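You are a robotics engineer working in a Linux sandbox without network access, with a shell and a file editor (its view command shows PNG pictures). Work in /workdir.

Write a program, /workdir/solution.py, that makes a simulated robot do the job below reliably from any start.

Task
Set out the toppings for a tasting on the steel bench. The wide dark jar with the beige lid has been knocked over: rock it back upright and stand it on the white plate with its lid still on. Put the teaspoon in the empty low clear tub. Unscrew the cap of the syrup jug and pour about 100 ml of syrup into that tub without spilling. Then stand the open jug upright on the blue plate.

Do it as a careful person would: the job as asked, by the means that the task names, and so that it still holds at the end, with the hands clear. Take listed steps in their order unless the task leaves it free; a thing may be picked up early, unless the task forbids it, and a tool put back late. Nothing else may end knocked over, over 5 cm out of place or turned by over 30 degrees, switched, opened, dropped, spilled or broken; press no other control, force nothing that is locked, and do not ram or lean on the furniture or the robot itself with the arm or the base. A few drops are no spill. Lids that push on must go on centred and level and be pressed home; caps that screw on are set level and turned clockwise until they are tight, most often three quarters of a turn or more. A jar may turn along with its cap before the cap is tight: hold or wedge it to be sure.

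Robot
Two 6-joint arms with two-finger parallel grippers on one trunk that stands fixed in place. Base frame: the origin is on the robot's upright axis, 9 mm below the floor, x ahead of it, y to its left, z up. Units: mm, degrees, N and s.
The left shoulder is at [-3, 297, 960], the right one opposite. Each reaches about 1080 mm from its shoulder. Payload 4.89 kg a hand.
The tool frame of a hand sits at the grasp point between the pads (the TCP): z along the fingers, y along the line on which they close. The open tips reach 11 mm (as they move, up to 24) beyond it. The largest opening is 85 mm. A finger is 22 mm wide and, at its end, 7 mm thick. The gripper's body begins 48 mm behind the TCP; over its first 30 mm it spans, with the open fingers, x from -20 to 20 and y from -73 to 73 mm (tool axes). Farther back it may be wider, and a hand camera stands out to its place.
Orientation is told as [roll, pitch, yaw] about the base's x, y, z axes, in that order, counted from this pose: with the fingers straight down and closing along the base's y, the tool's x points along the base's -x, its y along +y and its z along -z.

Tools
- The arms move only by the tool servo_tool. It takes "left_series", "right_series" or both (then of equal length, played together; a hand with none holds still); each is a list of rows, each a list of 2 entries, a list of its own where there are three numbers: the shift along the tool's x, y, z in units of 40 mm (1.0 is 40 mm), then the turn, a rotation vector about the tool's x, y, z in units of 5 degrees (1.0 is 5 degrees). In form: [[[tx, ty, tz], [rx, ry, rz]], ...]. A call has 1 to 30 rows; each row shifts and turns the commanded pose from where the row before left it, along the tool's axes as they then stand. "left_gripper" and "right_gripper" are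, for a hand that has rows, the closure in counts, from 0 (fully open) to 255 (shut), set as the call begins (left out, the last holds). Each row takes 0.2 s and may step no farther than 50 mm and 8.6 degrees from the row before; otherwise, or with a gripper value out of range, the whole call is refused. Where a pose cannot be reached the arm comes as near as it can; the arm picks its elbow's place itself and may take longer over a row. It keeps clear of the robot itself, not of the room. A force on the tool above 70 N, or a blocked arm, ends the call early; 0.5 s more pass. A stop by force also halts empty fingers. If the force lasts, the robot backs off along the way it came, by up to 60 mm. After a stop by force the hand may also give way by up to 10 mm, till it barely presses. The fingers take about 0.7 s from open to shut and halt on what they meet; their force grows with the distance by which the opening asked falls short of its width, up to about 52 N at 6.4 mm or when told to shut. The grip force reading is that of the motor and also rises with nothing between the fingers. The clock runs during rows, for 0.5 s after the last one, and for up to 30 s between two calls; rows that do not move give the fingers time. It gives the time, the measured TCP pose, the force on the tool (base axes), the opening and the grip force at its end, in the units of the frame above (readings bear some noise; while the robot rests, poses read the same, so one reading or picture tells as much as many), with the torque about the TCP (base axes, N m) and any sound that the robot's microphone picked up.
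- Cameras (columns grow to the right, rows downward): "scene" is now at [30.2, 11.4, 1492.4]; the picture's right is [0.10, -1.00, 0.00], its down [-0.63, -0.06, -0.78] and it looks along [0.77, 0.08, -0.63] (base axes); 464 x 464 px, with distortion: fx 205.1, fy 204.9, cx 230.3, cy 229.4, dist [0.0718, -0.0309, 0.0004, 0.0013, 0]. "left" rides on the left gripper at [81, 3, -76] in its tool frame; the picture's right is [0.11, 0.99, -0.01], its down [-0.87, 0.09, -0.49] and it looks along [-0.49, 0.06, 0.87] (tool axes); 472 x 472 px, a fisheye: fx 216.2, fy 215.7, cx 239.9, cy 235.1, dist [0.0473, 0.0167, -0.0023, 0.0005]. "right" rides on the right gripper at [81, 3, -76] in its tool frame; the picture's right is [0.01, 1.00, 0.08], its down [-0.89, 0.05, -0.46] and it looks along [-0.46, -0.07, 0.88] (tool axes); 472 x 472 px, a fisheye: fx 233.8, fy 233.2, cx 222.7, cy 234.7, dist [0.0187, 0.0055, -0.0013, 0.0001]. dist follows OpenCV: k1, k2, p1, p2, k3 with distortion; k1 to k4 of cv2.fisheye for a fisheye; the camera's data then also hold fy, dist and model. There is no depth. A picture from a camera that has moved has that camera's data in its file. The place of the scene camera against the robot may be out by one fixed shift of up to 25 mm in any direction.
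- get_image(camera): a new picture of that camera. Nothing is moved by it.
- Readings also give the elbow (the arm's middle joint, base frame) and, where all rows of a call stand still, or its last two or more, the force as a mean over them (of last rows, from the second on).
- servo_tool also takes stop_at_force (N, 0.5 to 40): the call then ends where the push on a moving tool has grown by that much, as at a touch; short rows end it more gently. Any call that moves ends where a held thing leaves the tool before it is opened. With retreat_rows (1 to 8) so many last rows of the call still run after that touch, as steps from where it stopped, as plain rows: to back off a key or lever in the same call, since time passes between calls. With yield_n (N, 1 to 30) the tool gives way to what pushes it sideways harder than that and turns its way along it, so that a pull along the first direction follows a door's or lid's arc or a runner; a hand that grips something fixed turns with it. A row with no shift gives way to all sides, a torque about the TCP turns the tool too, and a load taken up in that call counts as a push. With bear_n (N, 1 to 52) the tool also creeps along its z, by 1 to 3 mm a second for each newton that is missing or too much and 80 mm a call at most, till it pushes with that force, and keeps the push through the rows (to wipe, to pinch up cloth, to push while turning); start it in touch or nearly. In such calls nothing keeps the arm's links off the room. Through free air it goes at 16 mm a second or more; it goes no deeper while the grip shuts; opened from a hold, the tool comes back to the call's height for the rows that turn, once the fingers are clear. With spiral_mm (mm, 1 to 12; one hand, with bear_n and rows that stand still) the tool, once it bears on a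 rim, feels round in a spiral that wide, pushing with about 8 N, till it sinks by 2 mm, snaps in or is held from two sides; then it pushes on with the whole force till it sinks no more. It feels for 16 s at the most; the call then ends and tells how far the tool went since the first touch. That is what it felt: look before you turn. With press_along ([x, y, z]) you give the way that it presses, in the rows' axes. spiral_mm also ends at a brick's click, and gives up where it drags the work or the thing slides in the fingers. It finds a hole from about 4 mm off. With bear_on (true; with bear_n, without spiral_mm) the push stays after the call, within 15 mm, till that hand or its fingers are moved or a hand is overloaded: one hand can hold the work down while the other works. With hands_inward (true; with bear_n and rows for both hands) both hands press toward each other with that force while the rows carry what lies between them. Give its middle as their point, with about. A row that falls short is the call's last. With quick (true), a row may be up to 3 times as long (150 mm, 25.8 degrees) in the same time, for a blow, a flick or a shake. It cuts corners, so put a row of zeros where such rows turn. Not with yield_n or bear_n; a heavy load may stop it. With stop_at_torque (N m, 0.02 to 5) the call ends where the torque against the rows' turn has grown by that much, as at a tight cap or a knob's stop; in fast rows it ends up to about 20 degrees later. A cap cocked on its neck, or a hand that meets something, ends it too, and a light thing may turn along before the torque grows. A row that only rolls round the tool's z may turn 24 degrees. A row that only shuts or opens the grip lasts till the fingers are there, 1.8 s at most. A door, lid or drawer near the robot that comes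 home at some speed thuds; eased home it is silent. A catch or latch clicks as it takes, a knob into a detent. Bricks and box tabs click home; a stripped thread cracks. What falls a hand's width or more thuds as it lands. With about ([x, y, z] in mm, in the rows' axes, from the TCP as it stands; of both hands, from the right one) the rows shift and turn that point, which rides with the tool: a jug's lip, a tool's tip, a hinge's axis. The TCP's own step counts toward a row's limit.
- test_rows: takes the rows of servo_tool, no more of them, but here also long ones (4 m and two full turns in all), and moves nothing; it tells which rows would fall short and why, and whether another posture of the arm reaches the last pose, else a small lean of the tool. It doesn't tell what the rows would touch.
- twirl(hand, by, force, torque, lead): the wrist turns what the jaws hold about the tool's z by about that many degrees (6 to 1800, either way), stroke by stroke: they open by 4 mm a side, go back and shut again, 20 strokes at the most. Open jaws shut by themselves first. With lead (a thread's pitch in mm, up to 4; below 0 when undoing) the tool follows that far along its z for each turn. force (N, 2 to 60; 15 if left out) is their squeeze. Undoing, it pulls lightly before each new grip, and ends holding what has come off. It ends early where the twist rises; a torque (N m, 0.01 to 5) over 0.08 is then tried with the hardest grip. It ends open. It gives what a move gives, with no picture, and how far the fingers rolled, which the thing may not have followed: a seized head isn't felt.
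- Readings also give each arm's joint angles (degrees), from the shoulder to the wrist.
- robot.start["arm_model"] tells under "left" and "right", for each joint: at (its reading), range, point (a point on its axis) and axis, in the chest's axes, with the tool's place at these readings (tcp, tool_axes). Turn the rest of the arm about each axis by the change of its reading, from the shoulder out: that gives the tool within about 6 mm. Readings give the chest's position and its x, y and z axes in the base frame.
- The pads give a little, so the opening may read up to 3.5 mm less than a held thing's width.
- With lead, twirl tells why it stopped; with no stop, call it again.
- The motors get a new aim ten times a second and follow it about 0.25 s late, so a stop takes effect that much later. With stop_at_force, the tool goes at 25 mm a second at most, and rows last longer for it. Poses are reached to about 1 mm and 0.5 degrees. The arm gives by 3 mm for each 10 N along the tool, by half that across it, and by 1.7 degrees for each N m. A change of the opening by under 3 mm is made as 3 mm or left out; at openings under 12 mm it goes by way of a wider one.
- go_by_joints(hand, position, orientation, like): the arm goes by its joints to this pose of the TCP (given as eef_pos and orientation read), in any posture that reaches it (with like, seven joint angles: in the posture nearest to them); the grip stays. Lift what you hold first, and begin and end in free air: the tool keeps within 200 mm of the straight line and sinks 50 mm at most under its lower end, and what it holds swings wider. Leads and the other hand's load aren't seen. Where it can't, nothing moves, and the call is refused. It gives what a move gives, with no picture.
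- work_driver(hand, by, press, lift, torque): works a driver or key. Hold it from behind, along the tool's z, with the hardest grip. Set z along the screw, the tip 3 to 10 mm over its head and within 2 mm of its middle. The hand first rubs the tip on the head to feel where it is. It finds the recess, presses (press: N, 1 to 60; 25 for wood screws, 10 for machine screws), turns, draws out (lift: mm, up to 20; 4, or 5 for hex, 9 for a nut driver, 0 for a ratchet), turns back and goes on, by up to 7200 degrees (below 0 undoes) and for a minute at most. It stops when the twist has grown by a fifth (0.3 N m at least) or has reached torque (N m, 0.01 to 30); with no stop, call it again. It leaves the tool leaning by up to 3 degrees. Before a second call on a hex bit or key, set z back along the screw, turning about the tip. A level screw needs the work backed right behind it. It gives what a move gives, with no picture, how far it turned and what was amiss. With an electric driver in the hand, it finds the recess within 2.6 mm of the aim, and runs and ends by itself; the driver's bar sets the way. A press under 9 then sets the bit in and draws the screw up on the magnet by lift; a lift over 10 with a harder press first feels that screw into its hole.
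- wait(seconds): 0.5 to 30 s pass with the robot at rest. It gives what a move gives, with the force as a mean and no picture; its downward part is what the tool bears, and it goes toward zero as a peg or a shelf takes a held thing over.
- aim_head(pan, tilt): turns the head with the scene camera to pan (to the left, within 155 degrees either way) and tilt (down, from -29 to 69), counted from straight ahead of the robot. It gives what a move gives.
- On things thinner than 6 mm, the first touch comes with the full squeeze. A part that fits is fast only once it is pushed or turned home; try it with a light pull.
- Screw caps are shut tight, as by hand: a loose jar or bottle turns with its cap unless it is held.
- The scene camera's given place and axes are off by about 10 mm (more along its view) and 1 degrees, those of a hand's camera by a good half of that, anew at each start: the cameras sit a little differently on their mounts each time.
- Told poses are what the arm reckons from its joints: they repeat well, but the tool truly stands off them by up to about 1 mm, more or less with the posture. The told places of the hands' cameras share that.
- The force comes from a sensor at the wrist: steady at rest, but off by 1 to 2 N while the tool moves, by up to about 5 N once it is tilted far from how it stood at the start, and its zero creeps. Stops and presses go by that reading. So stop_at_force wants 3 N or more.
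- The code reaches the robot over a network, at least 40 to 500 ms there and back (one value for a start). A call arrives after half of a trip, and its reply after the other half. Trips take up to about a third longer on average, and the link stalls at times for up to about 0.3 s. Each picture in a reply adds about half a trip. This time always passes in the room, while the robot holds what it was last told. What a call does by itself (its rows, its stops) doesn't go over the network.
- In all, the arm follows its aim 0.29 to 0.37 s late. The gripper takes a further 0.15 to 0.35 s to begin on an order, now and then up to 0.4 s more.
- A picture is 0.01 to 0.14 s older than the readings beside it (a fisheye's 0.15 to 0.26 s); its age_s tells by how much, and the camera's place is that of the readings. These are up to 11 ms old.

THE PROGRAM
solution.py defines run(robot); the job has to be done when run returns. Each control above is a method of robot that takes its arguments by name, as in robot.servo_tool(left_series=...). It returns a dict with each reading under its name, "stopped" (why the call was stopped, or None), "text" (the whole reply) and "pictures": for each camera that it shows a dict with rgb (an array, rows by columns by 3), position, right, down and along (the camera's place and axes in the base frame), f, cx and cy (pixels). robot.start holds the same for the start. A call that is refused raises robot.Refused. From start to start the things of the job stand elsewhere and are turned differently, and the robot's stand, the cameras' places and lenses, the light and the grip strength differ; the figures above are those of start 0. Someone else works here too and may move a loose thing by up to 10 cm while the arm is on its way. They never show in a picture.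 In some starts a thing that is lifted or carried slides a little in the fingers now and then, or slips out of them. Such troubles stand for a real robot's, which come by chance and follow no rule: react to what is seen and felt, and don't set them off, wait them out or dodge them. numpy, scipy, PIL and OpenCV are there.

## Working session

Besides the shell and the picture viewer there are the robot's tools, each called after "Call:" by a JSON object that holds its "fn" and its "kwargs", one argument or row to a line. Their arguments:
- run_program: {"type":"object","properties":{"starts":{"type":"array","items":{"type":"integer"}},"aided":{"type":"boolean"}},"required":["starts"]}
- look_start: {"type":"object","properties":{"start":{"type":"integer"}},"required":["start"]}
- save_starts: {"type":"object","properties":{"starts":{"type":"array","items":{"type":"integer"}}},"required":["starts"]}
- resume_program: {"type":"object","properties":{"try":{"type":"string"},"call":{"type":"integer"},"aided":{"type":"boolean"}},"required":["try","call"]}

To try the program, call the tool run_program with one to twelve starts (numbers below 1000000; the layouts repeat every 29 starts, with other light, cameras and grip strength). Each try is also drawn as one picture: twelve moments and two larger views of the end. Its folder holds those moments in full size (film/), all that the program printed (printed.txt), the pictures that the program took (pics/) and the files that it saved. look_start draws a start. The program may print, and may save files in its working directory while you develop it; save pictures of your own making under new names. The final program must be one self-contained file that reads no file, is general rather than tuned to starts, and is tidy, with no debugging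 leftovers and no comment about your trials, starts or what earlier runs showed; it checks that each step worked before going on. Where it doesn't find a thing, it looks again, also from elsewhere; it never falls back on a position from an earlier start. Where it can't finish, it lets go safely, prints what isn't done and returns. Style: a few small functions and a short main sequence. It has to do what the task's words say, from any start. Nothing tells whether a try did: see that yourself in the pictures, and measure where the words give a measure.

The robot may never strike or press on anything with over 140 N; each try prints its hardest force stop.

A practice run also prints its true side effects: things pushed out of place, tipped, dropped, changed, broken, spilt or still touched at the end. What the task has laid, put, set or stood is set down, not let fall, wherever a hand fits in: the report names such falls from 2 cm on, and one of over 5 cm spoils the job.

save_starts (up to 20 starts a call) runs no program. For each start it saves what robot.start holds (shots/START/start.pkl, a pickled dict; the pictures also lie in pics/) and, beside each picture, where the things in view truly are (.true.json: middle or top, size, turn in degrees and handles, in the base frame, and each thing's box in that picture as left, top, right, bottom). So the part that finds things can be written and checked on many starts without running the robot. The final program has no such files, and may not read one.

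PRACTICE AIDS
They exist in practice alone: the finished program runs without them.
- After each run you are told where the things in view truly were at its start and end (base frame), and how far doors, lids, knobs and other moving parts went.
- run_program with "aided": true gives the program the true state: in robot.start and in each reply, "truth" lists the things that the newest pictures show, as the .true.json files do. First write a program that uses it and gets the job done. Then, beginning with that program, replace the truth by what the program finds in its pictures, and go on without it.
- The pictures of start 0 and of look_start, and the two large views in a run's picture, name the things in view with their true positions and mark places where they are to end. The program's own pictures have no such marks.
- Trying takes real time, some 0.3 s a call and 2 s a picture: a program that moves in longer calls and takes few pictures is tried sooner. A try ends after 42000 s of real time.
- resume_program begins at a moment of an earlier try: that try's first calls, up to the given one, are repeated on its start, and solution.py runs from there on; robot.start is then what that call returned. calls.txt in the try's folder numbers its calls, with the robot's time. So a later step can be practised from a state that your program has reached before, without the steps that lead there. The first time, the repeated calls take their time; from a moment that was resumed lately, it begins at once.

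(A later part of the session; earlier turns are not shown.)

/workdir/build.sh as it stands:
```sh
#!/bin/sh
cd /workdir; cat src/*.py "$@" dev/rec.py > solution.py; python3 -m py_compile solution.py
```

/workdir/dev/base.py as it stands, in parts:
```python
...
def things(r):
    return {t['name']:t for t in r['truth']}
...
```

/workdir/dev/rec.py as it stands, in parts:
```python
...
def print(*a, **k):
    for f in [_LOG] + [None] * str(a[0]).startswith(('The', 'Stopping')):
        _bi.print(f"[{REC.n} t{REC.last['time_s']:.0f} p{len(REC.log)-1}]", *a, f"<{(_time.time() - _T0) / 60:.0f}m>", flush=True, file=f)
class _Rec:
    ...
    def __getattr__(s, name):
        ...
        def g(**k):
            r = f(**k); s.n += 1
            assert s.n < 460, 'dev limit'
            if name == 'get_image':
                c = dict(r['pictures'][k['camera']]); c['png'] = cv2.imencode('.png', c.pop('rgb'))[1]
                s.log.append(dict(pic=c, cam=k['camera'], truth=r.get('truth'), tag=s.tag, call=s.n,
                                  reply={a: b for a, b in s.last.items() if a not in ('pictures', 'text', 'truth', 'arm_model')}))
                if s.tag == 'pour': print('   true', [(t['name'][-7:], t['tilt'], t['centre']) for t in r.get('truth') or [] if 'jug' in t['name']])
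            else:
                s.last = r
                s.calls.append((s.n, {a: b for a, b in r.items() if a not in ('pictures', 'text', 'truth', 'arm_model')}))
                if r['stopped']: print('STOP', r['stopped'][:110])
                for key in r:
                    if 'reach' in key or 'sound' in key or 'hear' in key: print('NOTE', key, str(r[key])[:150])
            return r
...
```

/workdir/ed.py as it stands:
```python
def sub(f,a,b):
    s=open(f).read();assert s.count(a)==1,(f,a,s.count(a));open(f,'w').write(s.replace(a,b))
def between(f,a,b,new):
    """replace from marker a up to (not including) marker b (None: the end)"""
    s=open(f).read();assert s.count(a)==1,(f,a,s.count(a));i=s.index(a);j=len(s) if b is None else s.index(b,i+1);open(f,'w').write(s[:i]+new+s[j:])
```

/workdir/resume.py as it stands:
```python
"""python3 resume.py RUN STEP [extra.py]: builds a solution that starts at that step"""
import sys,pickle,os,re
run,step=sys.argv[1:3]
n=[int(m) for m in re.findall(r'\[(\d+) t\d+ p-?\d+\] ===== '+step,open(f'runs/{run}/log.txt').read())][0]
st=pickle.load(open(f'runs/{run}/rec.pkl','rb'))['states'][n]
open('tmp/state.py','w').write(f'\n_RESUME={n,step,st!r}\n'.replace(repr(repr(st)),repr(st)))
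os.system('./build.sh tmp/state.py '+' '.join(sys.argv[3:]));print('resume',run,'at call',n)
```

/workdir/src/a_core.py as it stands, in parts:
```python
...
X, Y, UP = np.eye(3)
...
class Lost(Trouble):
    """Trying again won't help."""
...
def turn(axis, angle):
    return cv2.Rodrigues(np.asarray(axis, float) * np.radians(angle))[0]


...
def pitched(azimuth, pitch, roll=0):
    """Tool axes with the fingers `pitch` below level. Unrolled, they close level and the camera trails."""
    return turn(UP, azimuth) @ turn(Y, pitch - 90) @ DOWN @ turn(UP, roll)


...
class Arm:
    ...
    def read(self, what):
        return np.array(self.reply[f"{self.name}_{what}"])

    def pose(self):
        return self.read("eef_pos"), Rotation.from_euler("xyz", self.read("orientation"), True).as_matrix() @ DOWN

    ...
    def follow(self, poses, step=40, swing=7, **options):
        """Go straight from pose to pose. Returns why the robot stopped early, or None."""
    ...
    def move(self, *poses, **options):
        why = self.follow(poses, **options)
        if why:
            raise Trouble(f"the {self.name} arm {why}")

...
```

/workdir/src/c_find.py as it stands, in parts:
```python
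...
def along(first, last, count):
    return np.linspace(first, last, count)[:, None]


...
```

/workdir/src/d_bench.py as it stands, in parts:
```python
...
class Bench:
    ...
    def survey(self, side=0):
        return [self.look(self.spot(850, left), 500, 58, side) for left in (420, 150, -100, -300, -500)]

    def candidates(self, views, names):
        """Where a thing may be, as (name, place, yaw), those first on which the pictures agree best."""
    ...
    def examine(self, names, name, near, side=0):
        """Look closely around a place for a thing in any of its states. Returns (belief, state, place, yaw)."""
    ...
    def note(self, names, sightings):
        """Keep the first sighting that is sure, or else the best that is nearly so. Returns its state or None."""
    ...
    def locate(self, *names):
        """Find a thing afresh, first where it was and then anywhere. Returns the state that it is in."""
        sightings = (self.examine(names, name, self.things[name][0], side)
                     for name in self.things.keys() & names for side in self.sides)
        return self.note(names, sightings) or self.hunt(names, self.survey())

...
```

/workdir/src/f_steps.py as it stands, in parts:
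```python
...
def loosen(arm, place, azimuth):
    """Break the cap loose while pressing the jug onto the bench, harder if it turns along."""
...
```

Call:
{"fn": "resume_program", "kwargs": {
  "try": "048_start196",
  "call": 157,
  "aided": true
}}

```text
start 196: the program ran to its end; ended at 318 s after 16 calls; force stops 0; side effects: maple/cap is still touched; picture: runs/049_start196/film.png
truly, at the start (base frame, mm): hazelnut spread jar middle [845.0, 264.0, 900.0], turned 99.0 degrees; side plate middle [744.0, 390.0, 864.0], turned -176.0 degrees; maple syrup jug middle [892.0, -170.0, 957.0], turned -173.0 degrees; portion tub middle [851.0, -403.0, 885.0], turned 169.0 degrees; side plate middle [987.0, 75.0, 864.0], turned 14.0 degrees; teaspoon middle [914.0, -273.0, 861.0], turned 170.0 degrees; jug cap middle [896.0, -169.0, 1053.0], turned -161.0 degrees
truly, at the end (base frame, mm): hazelnut spread jar middle [745.0, 386.0, 938.0], turned 27.0 degrees; side plate middle [744.0, 390.0, 864.0], turned -176.0 degrees; maple syrup jug middle [792.0, -127.0, 957.0], turned -174.0 degrees; portion tub middle [852.0, -404.0, 885.0], turned 169.0 degrees; side plate middle [987.0, 75.0, 864.0], turned 14.0 degrees; teaspoon middle [872.0, -408.0, 900.0], turned 175.0 degrees; jug cap middle [796.0, -126.0, 1053.0], turned -141.0 degrees; sealer time dial middle [1124.0, -295.0, 885.0], turned to 0.0 degrees (shut 0.0, open 180.0); sample drawer middle [796.0, 151.0, 731.0], slid to 0.0 (shut 0.0, open 360.0)
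truly, parts that move: mini oven door turns from 0 (shut) to 88 (open) degrees: -0 at the start, -0 to -0 on the way, -0 at the end; sealer time dial turns from 0 (shut) to 180 (open) degrees: 0 at the start, 0 to 0 on the way, 0 at the end; sealer arm turns from 0 (shut) to 20 (open) degrees: -0 at the start, -0 to -0 on the way, -0 at the end; sample drawer slides from 0 (shut) to 360 (open) mm: 0 at the start, 0 to 0 on the way, 0 at the end; shop scale tare button slides from 0 (shut) to 2 (open) mm: -0 at the start, -0 to -0 on the way, -0 at the end; ticket drawer slides from 0 (shut) to 360 (open) mm: 0 at the start, 0 to 0 on the way, 0 at the end
20 0 None [ 795.9 -128.5 1070.5] [  0.3  -0.1 -17.4] [-0.1  1.  36.1] [-0.18  0.44 -0.45]
20 1 None [ 796.2 -128.7 1070.5] [  0.3  -0.2 -10.5] [-0.2  0.6 37.4] [ 0.    0.47 -0.44]
20 2 None [ 796.3 -128.6 1070.5] [ 0.3 -0.3 -3.3] [-1.5 -0.3 36.8] [ 0.17  0.3  -0.44]
24 0 None [ 796.7 -128.4 1070.3] [ 0.4 -0.5  3.6] [-0.4  1.7 42.7] [ 0.12  0.44 -0.51]
24 1 None [ 796.5 -128.7 1070.3] [ 0.5 -0.6 10.3] [ 0.1  0.2 42.6] [-0.01  0.54 -0.49]
24 2 None [ 796.4 -128.4 1070.4] [ 0.4 -0.7 17.5] [-0.8  1.7 42.7] [ 0.25  0.47 -0.5 ]
28 0 None [ 796.5 -128.3 1070.4] [ 0.6 -1.  24.4] [ 2.6  2.7 49. ] [ 0.24  0.6  -0.53]
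28 1 None [ 796.4 -127.9 1070.4] [ 0.5 -1.  31.3] [-0.7  2.4 48.9] [ 0.49  0.65 -0.56]
28 2 None [ 796.1 -127.7 1070.7] [ 0.6 -0.9 38.5] [ 0.4  2.6 50.3] [ 0.49  0.73 -0.57]
32 0 None [ 796.  -127.8 1070.6] [ 0.2 -0.9 45.6] [ 0.9  4.1 57.2] [ 0.2   0.71 -0.41]
32 1 None [ 795.9 -127.8 1070.7] [-0.1 -0.9 53.2] [ 1.   1.  57.3] [ 0.4  0.8 -0.2]
32 2 None [ 796.  -127.9 1070.8] [ 0. -1. 60.] [ 1.1  0.9 57. ] [ 0.43  0.77 -0.12]
```

```bash
cd /workdir; grep -B1 "DEV loosen" runs/041_start2/log.txt runs/035_start21/*.txt | cut -c1-140; cat src/a_core.py > solution.py; cat >> solution.py <<'E'

def run(robot):
    arm = Arm.__new__(Arm); arm.robot, arm.reply = robot, robot.start
    arm.name = 'right' if robot.start['right_opening'] < 50 else 'left'
    arm.aim = arm.pose(); place, axes = arm.aim
    print(arm.name, place, arm.read('grasp_force'))
    for press in (10, 20, 29, 36):
        turned = turn(UP, 30) @ axes
        why = arm.follow([(place - press * UP, axes), (place - press * UP, turned)], step=4, swing=3); axes = turned
        print(press, why, arm.read('eef_pos'), arm.read('orientation'), arm.read('force'), arm.read('wrist_torque'), arm.read('opening'))
        arm.follow([(place, axes)], step=4)
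        print('   back', arm.read('eef_pos'), arm.read('force'))
E
```

```text
runs/041_start2/log.txt-[180 t376 p36] grip 40.9 21.2 <11m>
runs/041_start2/log.txt:[181 t379 p36] DEV loosen 10 0.07 [-0.2  1.4 18.3] 20.7 <11m>
--
runs/035_start21/log.txt-[205 t448 p37] grip 40.7 19.7
runs/035_start21/log.txt:[206 t451 p37] DEV loosen 10 0.01 [-0.4  0.9 20. ] 19.9
```

Call:
{"fn": "resume_program", "kwargs": {
  "try": "041_start2",
  "call": 180,
  "aided": true
}}

```text
start 2: the program ran to its end; ended at 402 s after 8 calls; force stops 0; side effects: maple/cap is still touched; picture: runs/050_start2/film.png
truly, at the start (base frame, mm): hazelnut spread jar middle [847.0, 104.0, 893.0], turned 92.0 degrees; side plate middle [810.0, 309.0, 857.0], turned -172.0 degrees; maple syrup jug middle [680.0, 95.0, 949.0], turned 94.0 degrees; portion tub middle [679.0, -362.0, 877.0], turned 46.0 degrees; side plate middle [981.0, -124.0, 857.0], turned -167.0 degrees; teaspoon middle [797.0, -397.0, 854.0], turned 47.0 degrees; jug cap middle [681.0, 92.0, 1045.0], turned 141.0 degrees; jar lid middle [777.0, 101.0, 893.0], turned 92.0 degrees
truly, at the end (base frame, mm): hazelnut spread jar middle [811.0, 307.0, 930.0], turned 108.0 degrees; side plate middle [810.0, 309.0, 857.0], turned -172.0 degrees; maple syrup jug middle [735.0, -39.0, 960.0], turned 132.0 degrees; portion tub middle [679.0, -362.0, 877.0], turned 46.0 degrees; side plate middle [981.0, -124.0, 857.0], turned -167.0 degrees; teaspoon middle [667.0, -380.0, 892.0], turned 44.0 degrees; jug cap middle [738.0, -42.0, 1057.0], turned -76.0 degrees; sample drawer middle [793.0, -19.0, 723.0], slid to 0.0 (shut 0.0, open 360.0); jar lid middle [811.0, 307.0, 1000.0], turned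 111.0 degrees; label roll middle [1072.0, 69.0, 883.0], turned 86.0 degrees
truly, parts that move: sample drawer slides from 0 (shut) to 360 (open) mm: 0 at the start, 0 to 0 on the way, 0 at the end; shop scale tare button slides from 0 (shut) to 2 (open) mm: -0 at the start, -0 to -0 on the way, -0 at the end; sealer time dial turns from 0 (shut) to 180 (open) degrees: 0 at the start, 0 to 0 on the way, 0 at the end; sealer arm turns from 0 (shut) to 20 (open) degrees: -0 at the start, -0 to -0 on the way, -0 at the end; ticket drawer slides from 0 (shut) to 360 (open) mm: 0 at the start, 0 to 0 on the way, 0 at the end
right [ 736.8  -38.6 1064.5] 20.9
10 None [ 736.9  -37.5 1064.6] [ 0.  -0.3 14.1] [ 0.2  2.5 18.3] [-0.22  0.15 -0.05] 40.9
   back [ 736.9  -38.  1064.7] [1.2 2.6 0.6]
20 None [ 736.1  -36.5 1061.8] [ 0.1 -0.6 44.3] [-1.5  5.4 32.2] [ 0.05  0.21 -0.09] 40.3
   back [ 736.6  -38.  1061.8] [ 0.6  0.7 -1.4]
29 None [ 736.3  -36.8 1057.6] [ 0.1 -0.9 74. ] [-3.5  0.8 39.1] [ 0.46  0.59 -0.34] 40.3
   back [ 736.8  -38.  1060.6] [ 0.9  0.6 -4.6]
36 None [ 737.8  -39.6 1050.2] [ -1.    0.2 104.3] [-0.4 -3.5 36.7] [-0.25  0.2  -0.08] 40.3
   back [ 737.5  -38.1 1061.3] [  0.9   0.2 -10.6]
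```

```bash
cd /workdir && python3 - <<'E'
from ed import *
between('src/f_steps.py','def loosen(','def plan_unscrew','''def loosen(arm, place, azimuth):
    """Break the cap loose while pressing the jug onto the bench, harder as long as it turns along."""
    press, stiffness = 0, 2
    for force in (20, 35, 50, 63):
        press = min(force / stiffness, press + 10)
        arm.move(*[(place - press * UP, pitched(azimuth + turned, 90)) for turned in (0, 30)], step=4, swing=3)
        azimuth, stiffness = azimuth + 30, max(arm.read("force")[2] / press, 1)
        print("DEV loosen", round(press), arm.read("wrist_torque")[2], arm.read("force"), arm.read("grasp_force"))
        if abs(arm.read("wrist_torque")[2]) < 0.15:
            break
    arm.move(arm.pose(), step=4)
    return azimuth


''')
between('src/d_bench.py','    def hunt(','    def locate(','''    def leads(self, names, views):
        """Where to look for a thing: as a survey suggests, by the things that may hide it, then from either side."""
        yield from self.candidates(views, names)[:3]
        yield from [(names[0], *thing) for thing in self.things.values()]
        for side in (-25, 25):
            yield from self.candidates(self.survey(side), names)[:3]

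    def hunt(self, names, views):
        if state := self.note(names, (self.examine(names, name, at) for name, at, _ in self.leads(names, views))):
            return state
        raise Lost(f"the {names[0]} is nowhere to be seen")

''')
E
grep -h "WEAK" runs/04[0378]*/log.txt | cut -c1-120 | head -50; python3 resume.py 048_start196 open_syrup; cat > tmp/open_only.py <<'E'

STEPS = dict(list(STEPS.items())[:4])
E
python3 resume.py 048_start196 open_syrup tmp/open_only.py
```

```text
[34 t73 p9] WEAK spoon 0.39 [1123.3  449.   853. ] 257 err [133.3 659.3  -2. ] -120 tilt 0 <2m>
[33 t69 p9] WEAK spoon 0.91 [ 773.8 -521.   846. ] -1 err [ 1.9  0.2 -3. ] 3 tilt 0 <2m>
[36 t76 p10] WEAK spoon 0.44 [1074.7 -579.7  846. ] 356 err [302.8 -58.4  -3. ] 0 tilt 0 <2m>
[41 t92 p11] WEAK spoon 0.36 [1103.3  353.   846. ] 254 err [331.4 874.3  -3. ] -102 tilt 0 <3m>
[61 t128 p17] WEAK spoon 0.76 [ 773.7 -521.5  846. ] -1 err [ 1.8 -0.3 -3. ] 3 tilt 0 <4m>
[64 t134 p18] WEAK spoon 0.55 [ 860.3 -161.   846. ] 314 err [ 88.4 360.3  -3. ] -42 tilt 0 <4m>
[67 t140 p19] WEAK spoon 0.53 [ 586.9 -177.8  846. ] 90 err [-185.   343.5   -3. ] 94 tilt 0 <4m>
[87 t175 p25] WEAK spoon 0.70 [ 773.7 -522.1  846. ] 357 err [ 1.8 -0.9 -3. ] 1 tilt 0 <5m>
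[91 t187 p26] WEAK spoon 0.37 [1109.3  338.3  846. ] 128 err [337.5 859.6  -3. ] 132 tilt 0 <5m>
[95 t201 p27] WEAK spoon 0.63 [ 872.7 -157.2  846. ] 202 err [100.8 364.1  -3. ] -154 tilt 0 <6m>
[161 t334 p40] WEAK spoon 0.91 [ 773.1 -522.4  849. ] -3 err [ 1.2 -1.1  0. ] 1 tilt 0 <10m>
[23 t52 p6] WEAK jar 0.37 [1159.5 -287.2  846.5] 0 err [ 279.5 -398.2   17.5]  tilt 90 <2m>
[26 t57 p7] WEAK lying jar 0.33 [1169.1 -297.7  846.5] 168 err [ 359.1 -406.3   17.5] 166 tilt 90 <2m>
[243 t538 p46] WEAK open jug 0.93 [719.5  29.2 854.7] 96 err [-2.7 20.2  4.7] 3 tilt 15 <21m>
[276 t640 p56] WEAK open jug 0.99 [1016.4  -39.2  863. ] 109 err [-1.  -0.5  0. ] -1 tilt 0 <112m>
[31 t54 p9] WEAK spoon 0.37 [1259.4 -515.   850.5] 52 err [1007.7  565.7   -4.5] 135 tilt 0 <2m>
[117 t201 p27] WEAK spoon 0.57 [  237.4 -1164.9   855.4] 51 err [ -52.5 -145.2    3.4] 135 tilt 13 <6m>
[27 t57 p7] WEAK white plate 0.44 [1021.9  635.9  857. ] 0 err [321.9 453.9   3. ]  tilt 0 <2m>
[30 t60 p8] WEAK white plate 0.25 [1078.1  647.   857. ] 0 err [378.1 465.    3. ]  tilt 0 <2m>
[34 t69 p9] WEAK white plate 0.42 [ 718.5 -690.9  857. ] 0 err [-212.5 -538.9    3. ]  tilt 0 <2m>
[54 t105 p15] WEAK white plate 0.50 [1120.  -216.2  857. ] 0 err [189.  -64.2   3. ]  tilt 0 <3m>
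[57 t109 p16] WEAK white plate 0.41 [957.6  43.4 857. ] 0 err [ 26.6 195.4   3. ]  tilt 0 <3m>
[60 t114 p17] WEAK white plate 0.43 [1059.6    0.   857. ] 0 err [128.6 152.    3. ]  tilt 0 <3m>
[81 t158 p23] WEAK white plate 0.26 [1211.6  748.1  857. ] 0 err [511.6 566.1   3. ]  tilt 0 <5m>
[156 t295 p39] WEAK spoon 0.99 [ 823.2 -576.7  854.6] 281 err [3.1 1.6 0.6] 1 tilt 0 <9m>
resume 048_start196 at call 123
resume 048_start196 at call 123
```

```bash
cd /workdir; grep -n "def leads" -A12 src/d_bench.py; grep -n "def loosen" -A14 src/f_steps.py; grep -c _RESUME solution.py; grep -n "^STEPS" solution.py
```

```text
168:    def leads(self, names, views):
169-        """Where to look for a thing: as a survey suggests, by the things that may hide it, then from either side."""
170-        yield from self.candidates(views, names)[:3]
171-        yield from [(names[0], *thing) for thing in self.things.values()]
172-        for side in (-25, 25):
173-            yield from self.candidates(self.survey(side), names)[:3]
174-
175-    def hunt(self, names, views):
176-        if state := self.note(names, (self.examine(names, name, at) for name, at, _ in self.leads(names, views))):
177-            return state
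178-        raise Lost(f"the {names[0]} is nowhere to be seen")
179-
180-    def locate(self, *names):
212:def loosen(arm, place, azimuth):
213-    """Break the cap loose while pressing the jug onto the bench, harder as long as it turns along."""
214-    press, stiffness = 0, 2
215-    for force in (20, 35, 50, 63):
216-        press = min(force / stiffness, press + 10)
217-        arm.move(*[(place - press * UP, pitched(azimuth + turned, 90)) for turned in (0, 30)], step=4, swing=3)
218-        azimuth, stiffness = azimuth + 30, max(arm.read("force")[2] / press, 1)
219-        print("DEV loosen", round(press), arm.read("wrist_torque")[2], arm.read("force"), arm.read("grasp_force"))
220-        if abs(arm.read("wrist_torque")[2]) < 0.15:
221-            break
222-    arm.move(arm.pose(), step=4)
223-    return azimuth
224-
225-
226-def plan_unscrew(bench, rest):
3
1317:STEPS = {
1357:STEPS = dict(list(STEPS.items())[:4])
```

Call:
{"fn": "resume_program", "kwargs": {
  "try": "048_start196",
  "call": 123,
  "aided": true
}}

```text
start 196: the program ran to its end; ended at 381 s after 68 calls; force stops 0; side effects: none; picture: runs/051_start196/film.png
truly, at the start (base frame, mm): hazelnut spread jar middle [845.0, 264.0, 900.0], turned 99.0 degrees; side plate middle [744.0, 390.0, 864.0], turned -176.0 degrees; maple syrup jug middle [892.0, -170.0, 957.0], turned -173.0 degrees; portion tub middle [851.0, -403.0, 885.0], turned 169.0 degrees; side plate middle [987.0, 75.0, 864.0], turned 14.0 degrees; teaspoon middle [914.0, -273.0, 861.0], turned 170.0 degrees; jug cap middle [896.0, -169.0, 1053.0], turned -161.0 degrees
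truly, at the end (base frame, mm): hazelnut spread jar middle [745.0, 386.0, 938.0], turned 27.0 degrees; side plate middle [744.0, 390.0, 864.0], turned -176.0 degrees; maple syrup jug middle [793.0, -127.0, 957.0], turned -142.0 degrees; portion tub middle [852.0, -404.0, 885.0], turned 169.0 degrees; side plate middle [987.0, 75.0, 864.0], turned 14.0 degrees; teaspoon middle [872.0, -408.0, 900.0], turned 175.0 degrees; mini oven door middle [23.0, -720.0, 1018.0], turned to -0.0 degrees (shut 0.0, open 88.0)
truly, parts that move: mini oven door turns from 0 (shut) to 88 (open) degrees: -0 at the start, -0 to -0 on the way, -0 at the end; sealer time dial turns from 0 (shut) to 180 (open) degrees: 0 at the start, 0 to 0 on the way, 0 at the end; sealer arm turns from 0 (shut) to 20 (open) degrees: -0 at the start, -0 to -0 on the way, -0 at the end; sample drawer slides from 0 (shut) to 360 (open) mm: 0 at the start, 0 to 0 on the way, 0 at the end; shop scale tare button slides from 0 (shut) to 2 (open) mm: -0 at the start, -0 to -0 on the way, -0 at the end; ticket drawer slides from 0 (shut) to 360 (open) mm: 0 at the start, 0 to 0 on the way, 0 at the end
[190 t376 p7] The tasting is set out, with about 0 ml of syrup. <11m>
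```

```bash
cd /workdir && cut -c1-150 runs/051_start196/log.txt; sed -n '/===== open_syrup/,$p' runs/047_start156/log.txt | grep -v "true \[" | grep -v "DEV pour"| cut -c1-150; sed -n '/===== open_syrup/,$p' runs/047_start148/log.txt | grep -v "true \[" | grep -v "DEV pour"| cut -c1-150
```

```text
[123 t234 p-1] ===== open_syrup <6m>
[126 t237 p0] see tub 1.64 [ 852.8 -406.9  853.7] 0 err [ 0.8 -2.9 -0.3]  tilt 0 <6m>
[129 t244 p1] see jug 1.69 [ 895.4 -170.8  853.7] 187 err [-0.6 -1.3 -0.3] 0 tilt 0 <6m>
[129 t244 p1] approach jug right pitch 65 <6m>
[133 t254 p2] DEV hover jug 0.86 [1.4 1.2 0. ] <7m>
[137 t261 p2] grip 40.2 56.4 <7m>
[147 t277 p3] see tub 1.62 [ 852.3 -406.1  853.7] 0 err [ 0.3 -2.1 -0.3]  tilt 0 <7m>
[150 t283 p4] see jug 1.61 [ 796.6 -127.5  853.7] 126 err [ 0.3 -1.2 -0.3] 2 tilt 0 <8m>
[150 t283 p4] approach jug right pitch 90 <8m>
[153 t288 p5] DEV hover jug 0.78 [0.1 0.6 0. ] <8m>
[157 t295 p5] grip 40.9 57.3 <8m>
[158 t298 p5] DEV loosen 10 -0.26 [-0.3  1.5 17.8] 57.4 <8m>
[159 t301 p5] DEV loosen 20 -0.46 [-1.3  1.9 36. ] 57.4 <8m>
[160 t304 p5] DEV loosen 27 -0.56 [ 0.1  2.2 49.4] 57.0 <9m>
[161 t307 p5] DEV loosen 35 -0.12 [-0.8  1.8 63.4] 56.3 <9m>
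[167 t322 p5] grip 40.2 56.7 <9m>
[173 t340 p5] grip 40.9 56.4 <10m>
[177 t350 p5] DEV lift 1 0.6599999999999999 40.9 <11m>
[187 t370 p6] see tub 1.64 [ 852.5 -406.3  853.7] 0 err [ 0.5 -2.3 -0.3]  tilt 0 <11m>
[190 t376 p7] see open jug 1.32 [ 796.1 -126.5  853.7] 217 err [-0.1 -2.  -0.3] -1 tilt 0 <11m>
[190 t376 p7] The tasting is set out, with about 0 ml of syrup. <11m>
[190 t376 p7] Not done: the rest of the portion, as no more came out of the jug. <11m>
[145 t321 p30] ===== open_syrup <12m>
[148 t326 p31] see tub 1.57 [ 771.3 -275.   854.7] 0 err [-2.7 -0.  -1.3]  tilt 0 <12m>
[151 t331 p32] see jug 1.63 [734.7 -35.2 854.7] 198 err [-1.1 -0.4 -1.3] 0 tilt 0 <12m>
[151 t331 p32] approach jug right pitch 90 <12m>
[155 t343 p33] DEV hover jug 0.52 [0.6 1.4 0. ] <13m>
[159 t352 p33] grip 41.0 93.0 <13m>
[169 t374 p34] see tub 1.56 [ 771.3 -275.8  854.7] 0 err [-2.7 -0.8 -1.3]  tilt 0 <14m>
[172 t379 p35] see jug 1.57 [698.5  48.  854.7] 131 err [-1.   0.1 -1.3] 2 tilt 0 <14m>
[172 t379 p35] approach jug right pitch 90 <14m>
[175 t384 p36] DEV hover jug 0.72 [ 0.1 -0.3  0. ] <14m>
[179 t393 p36] grip 40.6 91.7 <15m>
[180 t396 p36] DEV loosen 10 0.04 [ 0.3 -3.2 18.3] 91.2 <15m>
[186 t408 p36] grip 41.0 96.4 <15m>
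[192 t428 p36] grip 41.0 96.6 <16m>
[196 t439 p36] DEV lift 1 -0.05000000000000002 41.0 <17m>
[206 t463 p37] see tub 1.58 [ 771.3 -275.8  854.7] 0 err [-2.7 -0.8 -1.3]  tilt 0 <18m>
[209 t468 p38] see open jug 1.57 [696.5  48.  854.7] 132 err [-1.1  1.  -1.3] 2 tilt 0 <18m>
[209 t468 p38] ===== pour_syrup <18m>
[212 t472 p39] see tub 1.58 [ 772.1 -275.2  854.7] 0 err [-1.9 -0.2 -1.3]  tilt 0 <18m>
[215 t477 p40] see cap 1.52 [731.5 -70.9 854.7] 0 err [-1.5  0.1 -1.3]  tilt 0 <18m>
[218 t482 p41] see open jug 1.56 [696.7  47.9 854.7] 132 err [-1.   0.9 -1.3] 1 tilt 0 <18m>
[218 t482 p41] approach open jug right pitch 45 <18m>
[222 t492 p42] DEV hover open jug 0.97 [ 3.  -0.5  0. ] <19m>
[226 t499 p42] pinch 10.1 20.7 <19m>
[227 t506 p42] STOP stopped in row 24 (right hand): the held thing left the tool; the commanded pose is now the measured one <19m>
[231 t518 p42] Looking again, as the right arm stopped in row 24 (right hand): the held thing left the tool; the commanded pose is now the measured on
[234 t525 p43] see tub 1.60 [ 775.5 -276.7  854.7] 0 err [ 1.5 -1.7 -1.3]  tilt 0 <20m>
[237 t530 p44] see cap 1.20 [734.  -70.2 854.7] 0 err [ 1.   0.8 -1.3]  tilt 0 <21m>
[243 t538 p46] WEAK open jug 0.93 [719.5  29.2 854.7] 96 err [-2.7 20.2  4.7] 3 tilt 15 <21m>
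[249 t549 p48] see open jug 1.35 [716.9  30.5 854.7] 96 err [-5.3 21.5  4.7] 3 tilt 15 <21m>
[249 t549 p48] approach open jug right pitch 90 <21m>
[254 t565 p48] grip 33.1 96.8 <22m>
[264 t584 p49] see tub 1.59 [ 775.5 -276.7  854.7] 0 err [ 1.5 -1.7 -1.3]  tilt 0 <23m>
[267 t588 p50] see cap 1.56 [734.5 -70.2 854.7] 0 err [ 0.5 -1.2 -1.3]  tilt 0 <23m>
[270 t594 p51] see open jug 1.53 [714.3  47.6 854.7] 128 err [ 1.9 -0.2 -1.3] 1 tilt 0 <23m>
[270 t594 p51] approach open jug right pitch 45 <23m>
[273 t598 p52] DEV hover open jug 0.99 [0.  0.1 0. ] <23m>
[277 t606 p52] pinch 10.1 55.1 <23m>
[278 t610 p52] STOP stopped in row 15 (right hand): the held thing left the tool; the commanded pose is now the measured one <24m>
[281 t616 p52] Looking again, as the right arm stopped in row 15 (right hand): the held thing left the tool; the commanded pose is now the measured on
[284 t623 p53] see tub 1.60 [ 774.  -276.7  854.7] 0 err [ 0.  -1.7 -1.3]  tilt 0 <24m>
[287 t627 p54] see cap 1.71 [733.  -70.2 854.7] 0 err [-1.  -1.2 -1.3]  tilt 0 <24m>
[293 t637 p56] see open jug 1.36 [732.2  22.9 854.7] 129 err [-1.3  1.1 -1.3] 0 tilt 0 <25m>
[293 t637 p56] approach open jug left pitch 90 <25m>
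[299 t657 p56] grip 32.8 96.5 <25m>
[310 t681 p57] see tub 1.59 [ 774.  -276.7  854.7] 0 err [ 0.  -1.7 -1.3]  tilt 0 <26m>
[313 t686 p58] see cap 1.68 [732.4 -70.2 854.7] 0 err [-1.6 -1.2 -1.3]  tilt 0 <26m>
[316 t693 p59] see open jug 1.40 [733.5  51.7 854.7] 126 err [-0.9  1.9 -1.3] 0 tilt 0 <27m>
[316 t693 p59] approach open jug right pitch 45 <27m>
[320 t705 p60] DEV hover open jug 0.97 [ 3.  -2.2  0. ] <27m>
[324 t713 p60] pinch 10.1 26.6 <27m>
[326 t722 p60] STOP stopped in row 13 (right hand): the force on the tool changed by as much as was asked; the commanded pose now  <28m>
[326 t722 p60] DEV landed True 3.6 [ 0.2  0.3 -8.9] <28m>
[329 t728 p61] DEV target tub 0.68 [2.2 3.2 0. ] <28m>
[367 t813 p72] ===== stand_jug <111m>
[370 t820 p73] see blue plate 2.38 [1038.8 -220.8  854.7] 0 err [-1.2 -0.8 -1.3]  tilt 0 <112m>
[373 t828 p74] see open jug 1.39 [735.   51.7 854.7] 126 err [-0.4  2.9 -1.3] 0 tilt 0 <112m>
[373 t828 p74] approach open jug right pitch 30 <112m>
[378 t841 p74] grip 33.1 94.0 <112m>
[379 t843 p74] STOP stopped in row 5 (right hand): the held thing left the tool; the commanded pose is now the measured one <113m>
[382 t849 p74] Looking again, as the right arm stopped in row 5 (right hand): the held thing left the tool; the commanded pose is now the measured one
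[385 t853 p75] see blue plate 2.30 [1038.2 -219.   854.7] 0 err [-1.8  1.  -1.3]  tilt 0 <113m>
[388 t859 p76] see open jug 1.55 [732.5  52.5 854.7] 128 err [-0.9  1.7 -1.3] 1 tilt 0 <114m>
[388 t859 p76] approach open jug right pitch 30 <114m>
[393 t872 p76] grip 33.1 96.7 <114m>
[397 t880 p77] DEV target blue plate 0.27 [ 3.2 -1.6  0. ] <114m>
[405 t897 p78] see blue plate 1.80 [1039.1 -219.5  854.7] 0 err [-0.9  0.5 -1.3]  tilt 0 <115m>
[408 t904 p79] see open jug 1.09 [1039.1 -217.5  860.7] 131 err [ 0.6  1.6 -1.3] 2 tilt 0 <115m>
[408 t904 p79] The tasting is set out, with about 103 ml of syrup. <115m>
[121 t236 p26] ===== open_syrup <7m>
[124 t239 p27] see tub 1.62 [ 667.9 -162.5  841.6] 0 err [4.9 1.5 0.6]  tilt 0 <7m>
[127 t245 p28] see jug 1.65 [717.3  61.6 841.6] 214 err [1.  0.3 0.6] -1 tilt 0 <7m>
[127 t245 p28] approach jug right pitch 65 <7m>
[130 t250 p29] DEV hover jug 0.93 [0.2 0.  0. ] <8m>
[134 t257 p29] grip 40.8 64.5 <8m>
[144 t276 p30] see tub 1.61 [ 667.6 -161.5  841.6] 0 err [4.6 2.5 0.6]  tilt 0 <9m>
[147 t282 p31] see jug 1.63 [ 762.9 -262.   841.6] 251 err [-0.   2.1  0.6] -5 tilt 0 <9m>
[147 t282 p31] approach jug right pitch 90 <9m>
[150 t287 p32] DEV hover jug 0.81 [ 0.3 -1.   0. ] <9m>
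[154 t294 p32] grip 40.8 65.2 <9m>
[155 t298 p32] DEV loosen 10 0.02 [-1.1 -0.3 19.4] 64.9 <9m>
[161 t309 p32] grip 40.8 65.0 <10m>
[167 t328 p32] grip 40.4 64.6 <11m>
[171 t338 p32] DEV lift 1 -0.07 40.4 <11m>
[181 t358 p33] see tub 1.63 [ 664.6 -161.9  841.6] 0 err [1.6 2.1 0.6]  tilt 0 <12m>
[184 t363 p34] see open jug 1.48 [ 764.5 -263.   841.6] 253 err [1.6 1.1 0.6] -3 tilt 0 <12m>
[184 t363 p34] ===== pour_syrup <12m>
[187 t367 p35] see tub 1.63 [ 664.6 -162.2  841.6] 0 err [1.6 1.8 0.6]  tilt 0 <12m>
[190 t371 p36] see cap 1.85 [ 705.4 -366.4  841.6] 0 err [2.4 2.6 0.6]  tilt 0 <13m>
[193 t375 p37] see open jug 1.33 [ 762.9 -261.5  841.6] 254 err [-0.   2.6  0.6] -2 tilt 0 <13m>
[193 t375 p37] approach open jug right pitch 45 <13m>
[196 t382 p38] DEV hover open jug 1.03 [ 0.5 -1.5  0. ] <13m>
[202 t392 p38] pinch 10.4 39.8 <13m>
[203 t397 p38] STOP stopped in row 23 (right hand): the held thing left the tool; the commanded pose is now the measured one <14m>
[206 t402 p38] Looking again, as the right arm stopped in row 23 (right hand): the held thing left the tool; the commanded pose is now the measured on
[209 t407 p39] see tub 1.59 [ 667.4 -162.8  841.6] 0 err [4.4 1.2 0.6]  tilt 0 <15m>
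[215 t414 p41] see cap 1.87 [ 670.8 -496.3  841.6] 0 err [2.8 0.7 0.6]  tilt 0 <15m>
[221 t420 p43] see open jug 1.59 [ 731.  -355.1  841.6] 244 err [2.3 1.3 0.6] -1 tilt 0 <16m>
[221 t420 p43] approach open jug right pitch 90 <16m>
[226 t432 p43] grip 32.8 66.5 <16m>
[236 t448 p44] see tub 1.63 [ 664.9 -163.3  841.6] 0 err [1.9 0.7 0.6]  tilt 0 <17m>
[239 t452 p45] see cap 1.86 [ 670.8 -495.7  841.6] 0 err [2.8 1.3 0.6]  tilt 0 <17m>
[242 t456 p46] see open jug 1.57 [ 811.  -307.5  841.6] 278 err [2.8 1.6 0.6] -3 tilt 0 <17m>
[242 t456 p46] approach cap right pitch 90 <17m>
[245 t462 p47] DEV hover cap 0.68 [-1.7 -0.7  0. ] <17m>
[249 t468 p47] grip 40.8 66.8 <18m>
[259 t486 p48] see tub 1.63 [ 664.9 -164.1  841.6] 0 err [ 1.9 -0.1  0.6]  tilt 0 <18m>
[262 t490 p49] see cap 1.89 [ 716.5 -366.1  841.6] 0 err [2.5 0.9 0.6]  tilt 0 <18m>
[265 t493 p50] see open jug 1.58 [ 811.  -307.5  841.6] 279 err [2.8 1.6 0.6] -2 tilt 0 <19m>
[265 t493 p50] approach open jug right pitch 45 <19m>
[268 t498 p51] DEV hover open jug 1.03 [-2.  -0.1  0. ] <19m>
[272 t505 p51] pinch 10.0 35.8 <19m>
[274 t515 p51] STOP stopped in row 17 (right hand): the force on the tool changed by as much as was asked; the commanded pose now  <20m>
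[274 t515 p51] DEV landed True -0.4 [  1.2   0.6 -12.5] <20m>
[277 t521 p52] DEV target tub 0.76 [0.4 0.  0. ] <21m>
[309 t583 p61] ===== stand_jug <114m>
[312 t588 p62] see blue plate 2.56 [ 913.7 -122.2  841.6] 0 err [2.7 1.8 0.6]  tilt 0 <114m>
[315 t592 p63] see open jug 1.56 [ 812.5 -321.   841.6] 279 err [2.2 1.1 0.6] -1 tilt 0 <114m>
[315 t592 p63] approach open jug right pitch 65 <114m>
[320 t605 p63] grip 33.1 66.4 <114m>
[321 t606 p63] STOP stopped in row 5 (right hand): the held thing left the tool; the commanded pose is now the measured one <115m>
[324 t612 p63] Looking again, as the right arm stopped in row 5 (right hand): the held thing left the tool; the commanded pose is now the measured one
[327 t615 p64] see blue plate 2.55 [ 912.9 -120.3  841.6] 0 err [1.9 3.7 0.6]  tilt 0 <115m>
[330 t619 p65] see open jug 1.59 [ 808.5 -318.5  841.6] 279 err [1.2 2.6 0.6] -1 tilt 0 <115m>
[330 t619 p65] approach open jug right pitch 65 <115m>
[335 t628 p65] grip 33.1 66.5 <116m>
[339 t634 p66] DEV target blue plate 0.62 [-1.1 -0.7  0. ] <116m>
[347 t647 p67] see blue plate 2.06 [ 913.4 -120.6  841.6] 0 err [2.4 3.4 0.6]  tilt 0 <116m>
[350 t653 p68] see open jug 1.53 [ 912.5 -121.8  847.6] 277 err [ 0.2  1.2 -0.4] -3 tilt 0 <116m>
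[350 t653 p68] The tasting is set out, with about 95 ml of syrup. <116m>
```

```bash
cd /workdir && sed -i 's/s.n < 460/s.n < 700/' dev/rec.py && ./build.sh; grep -c "_RESUME=" solution.py
```

```text
0
```

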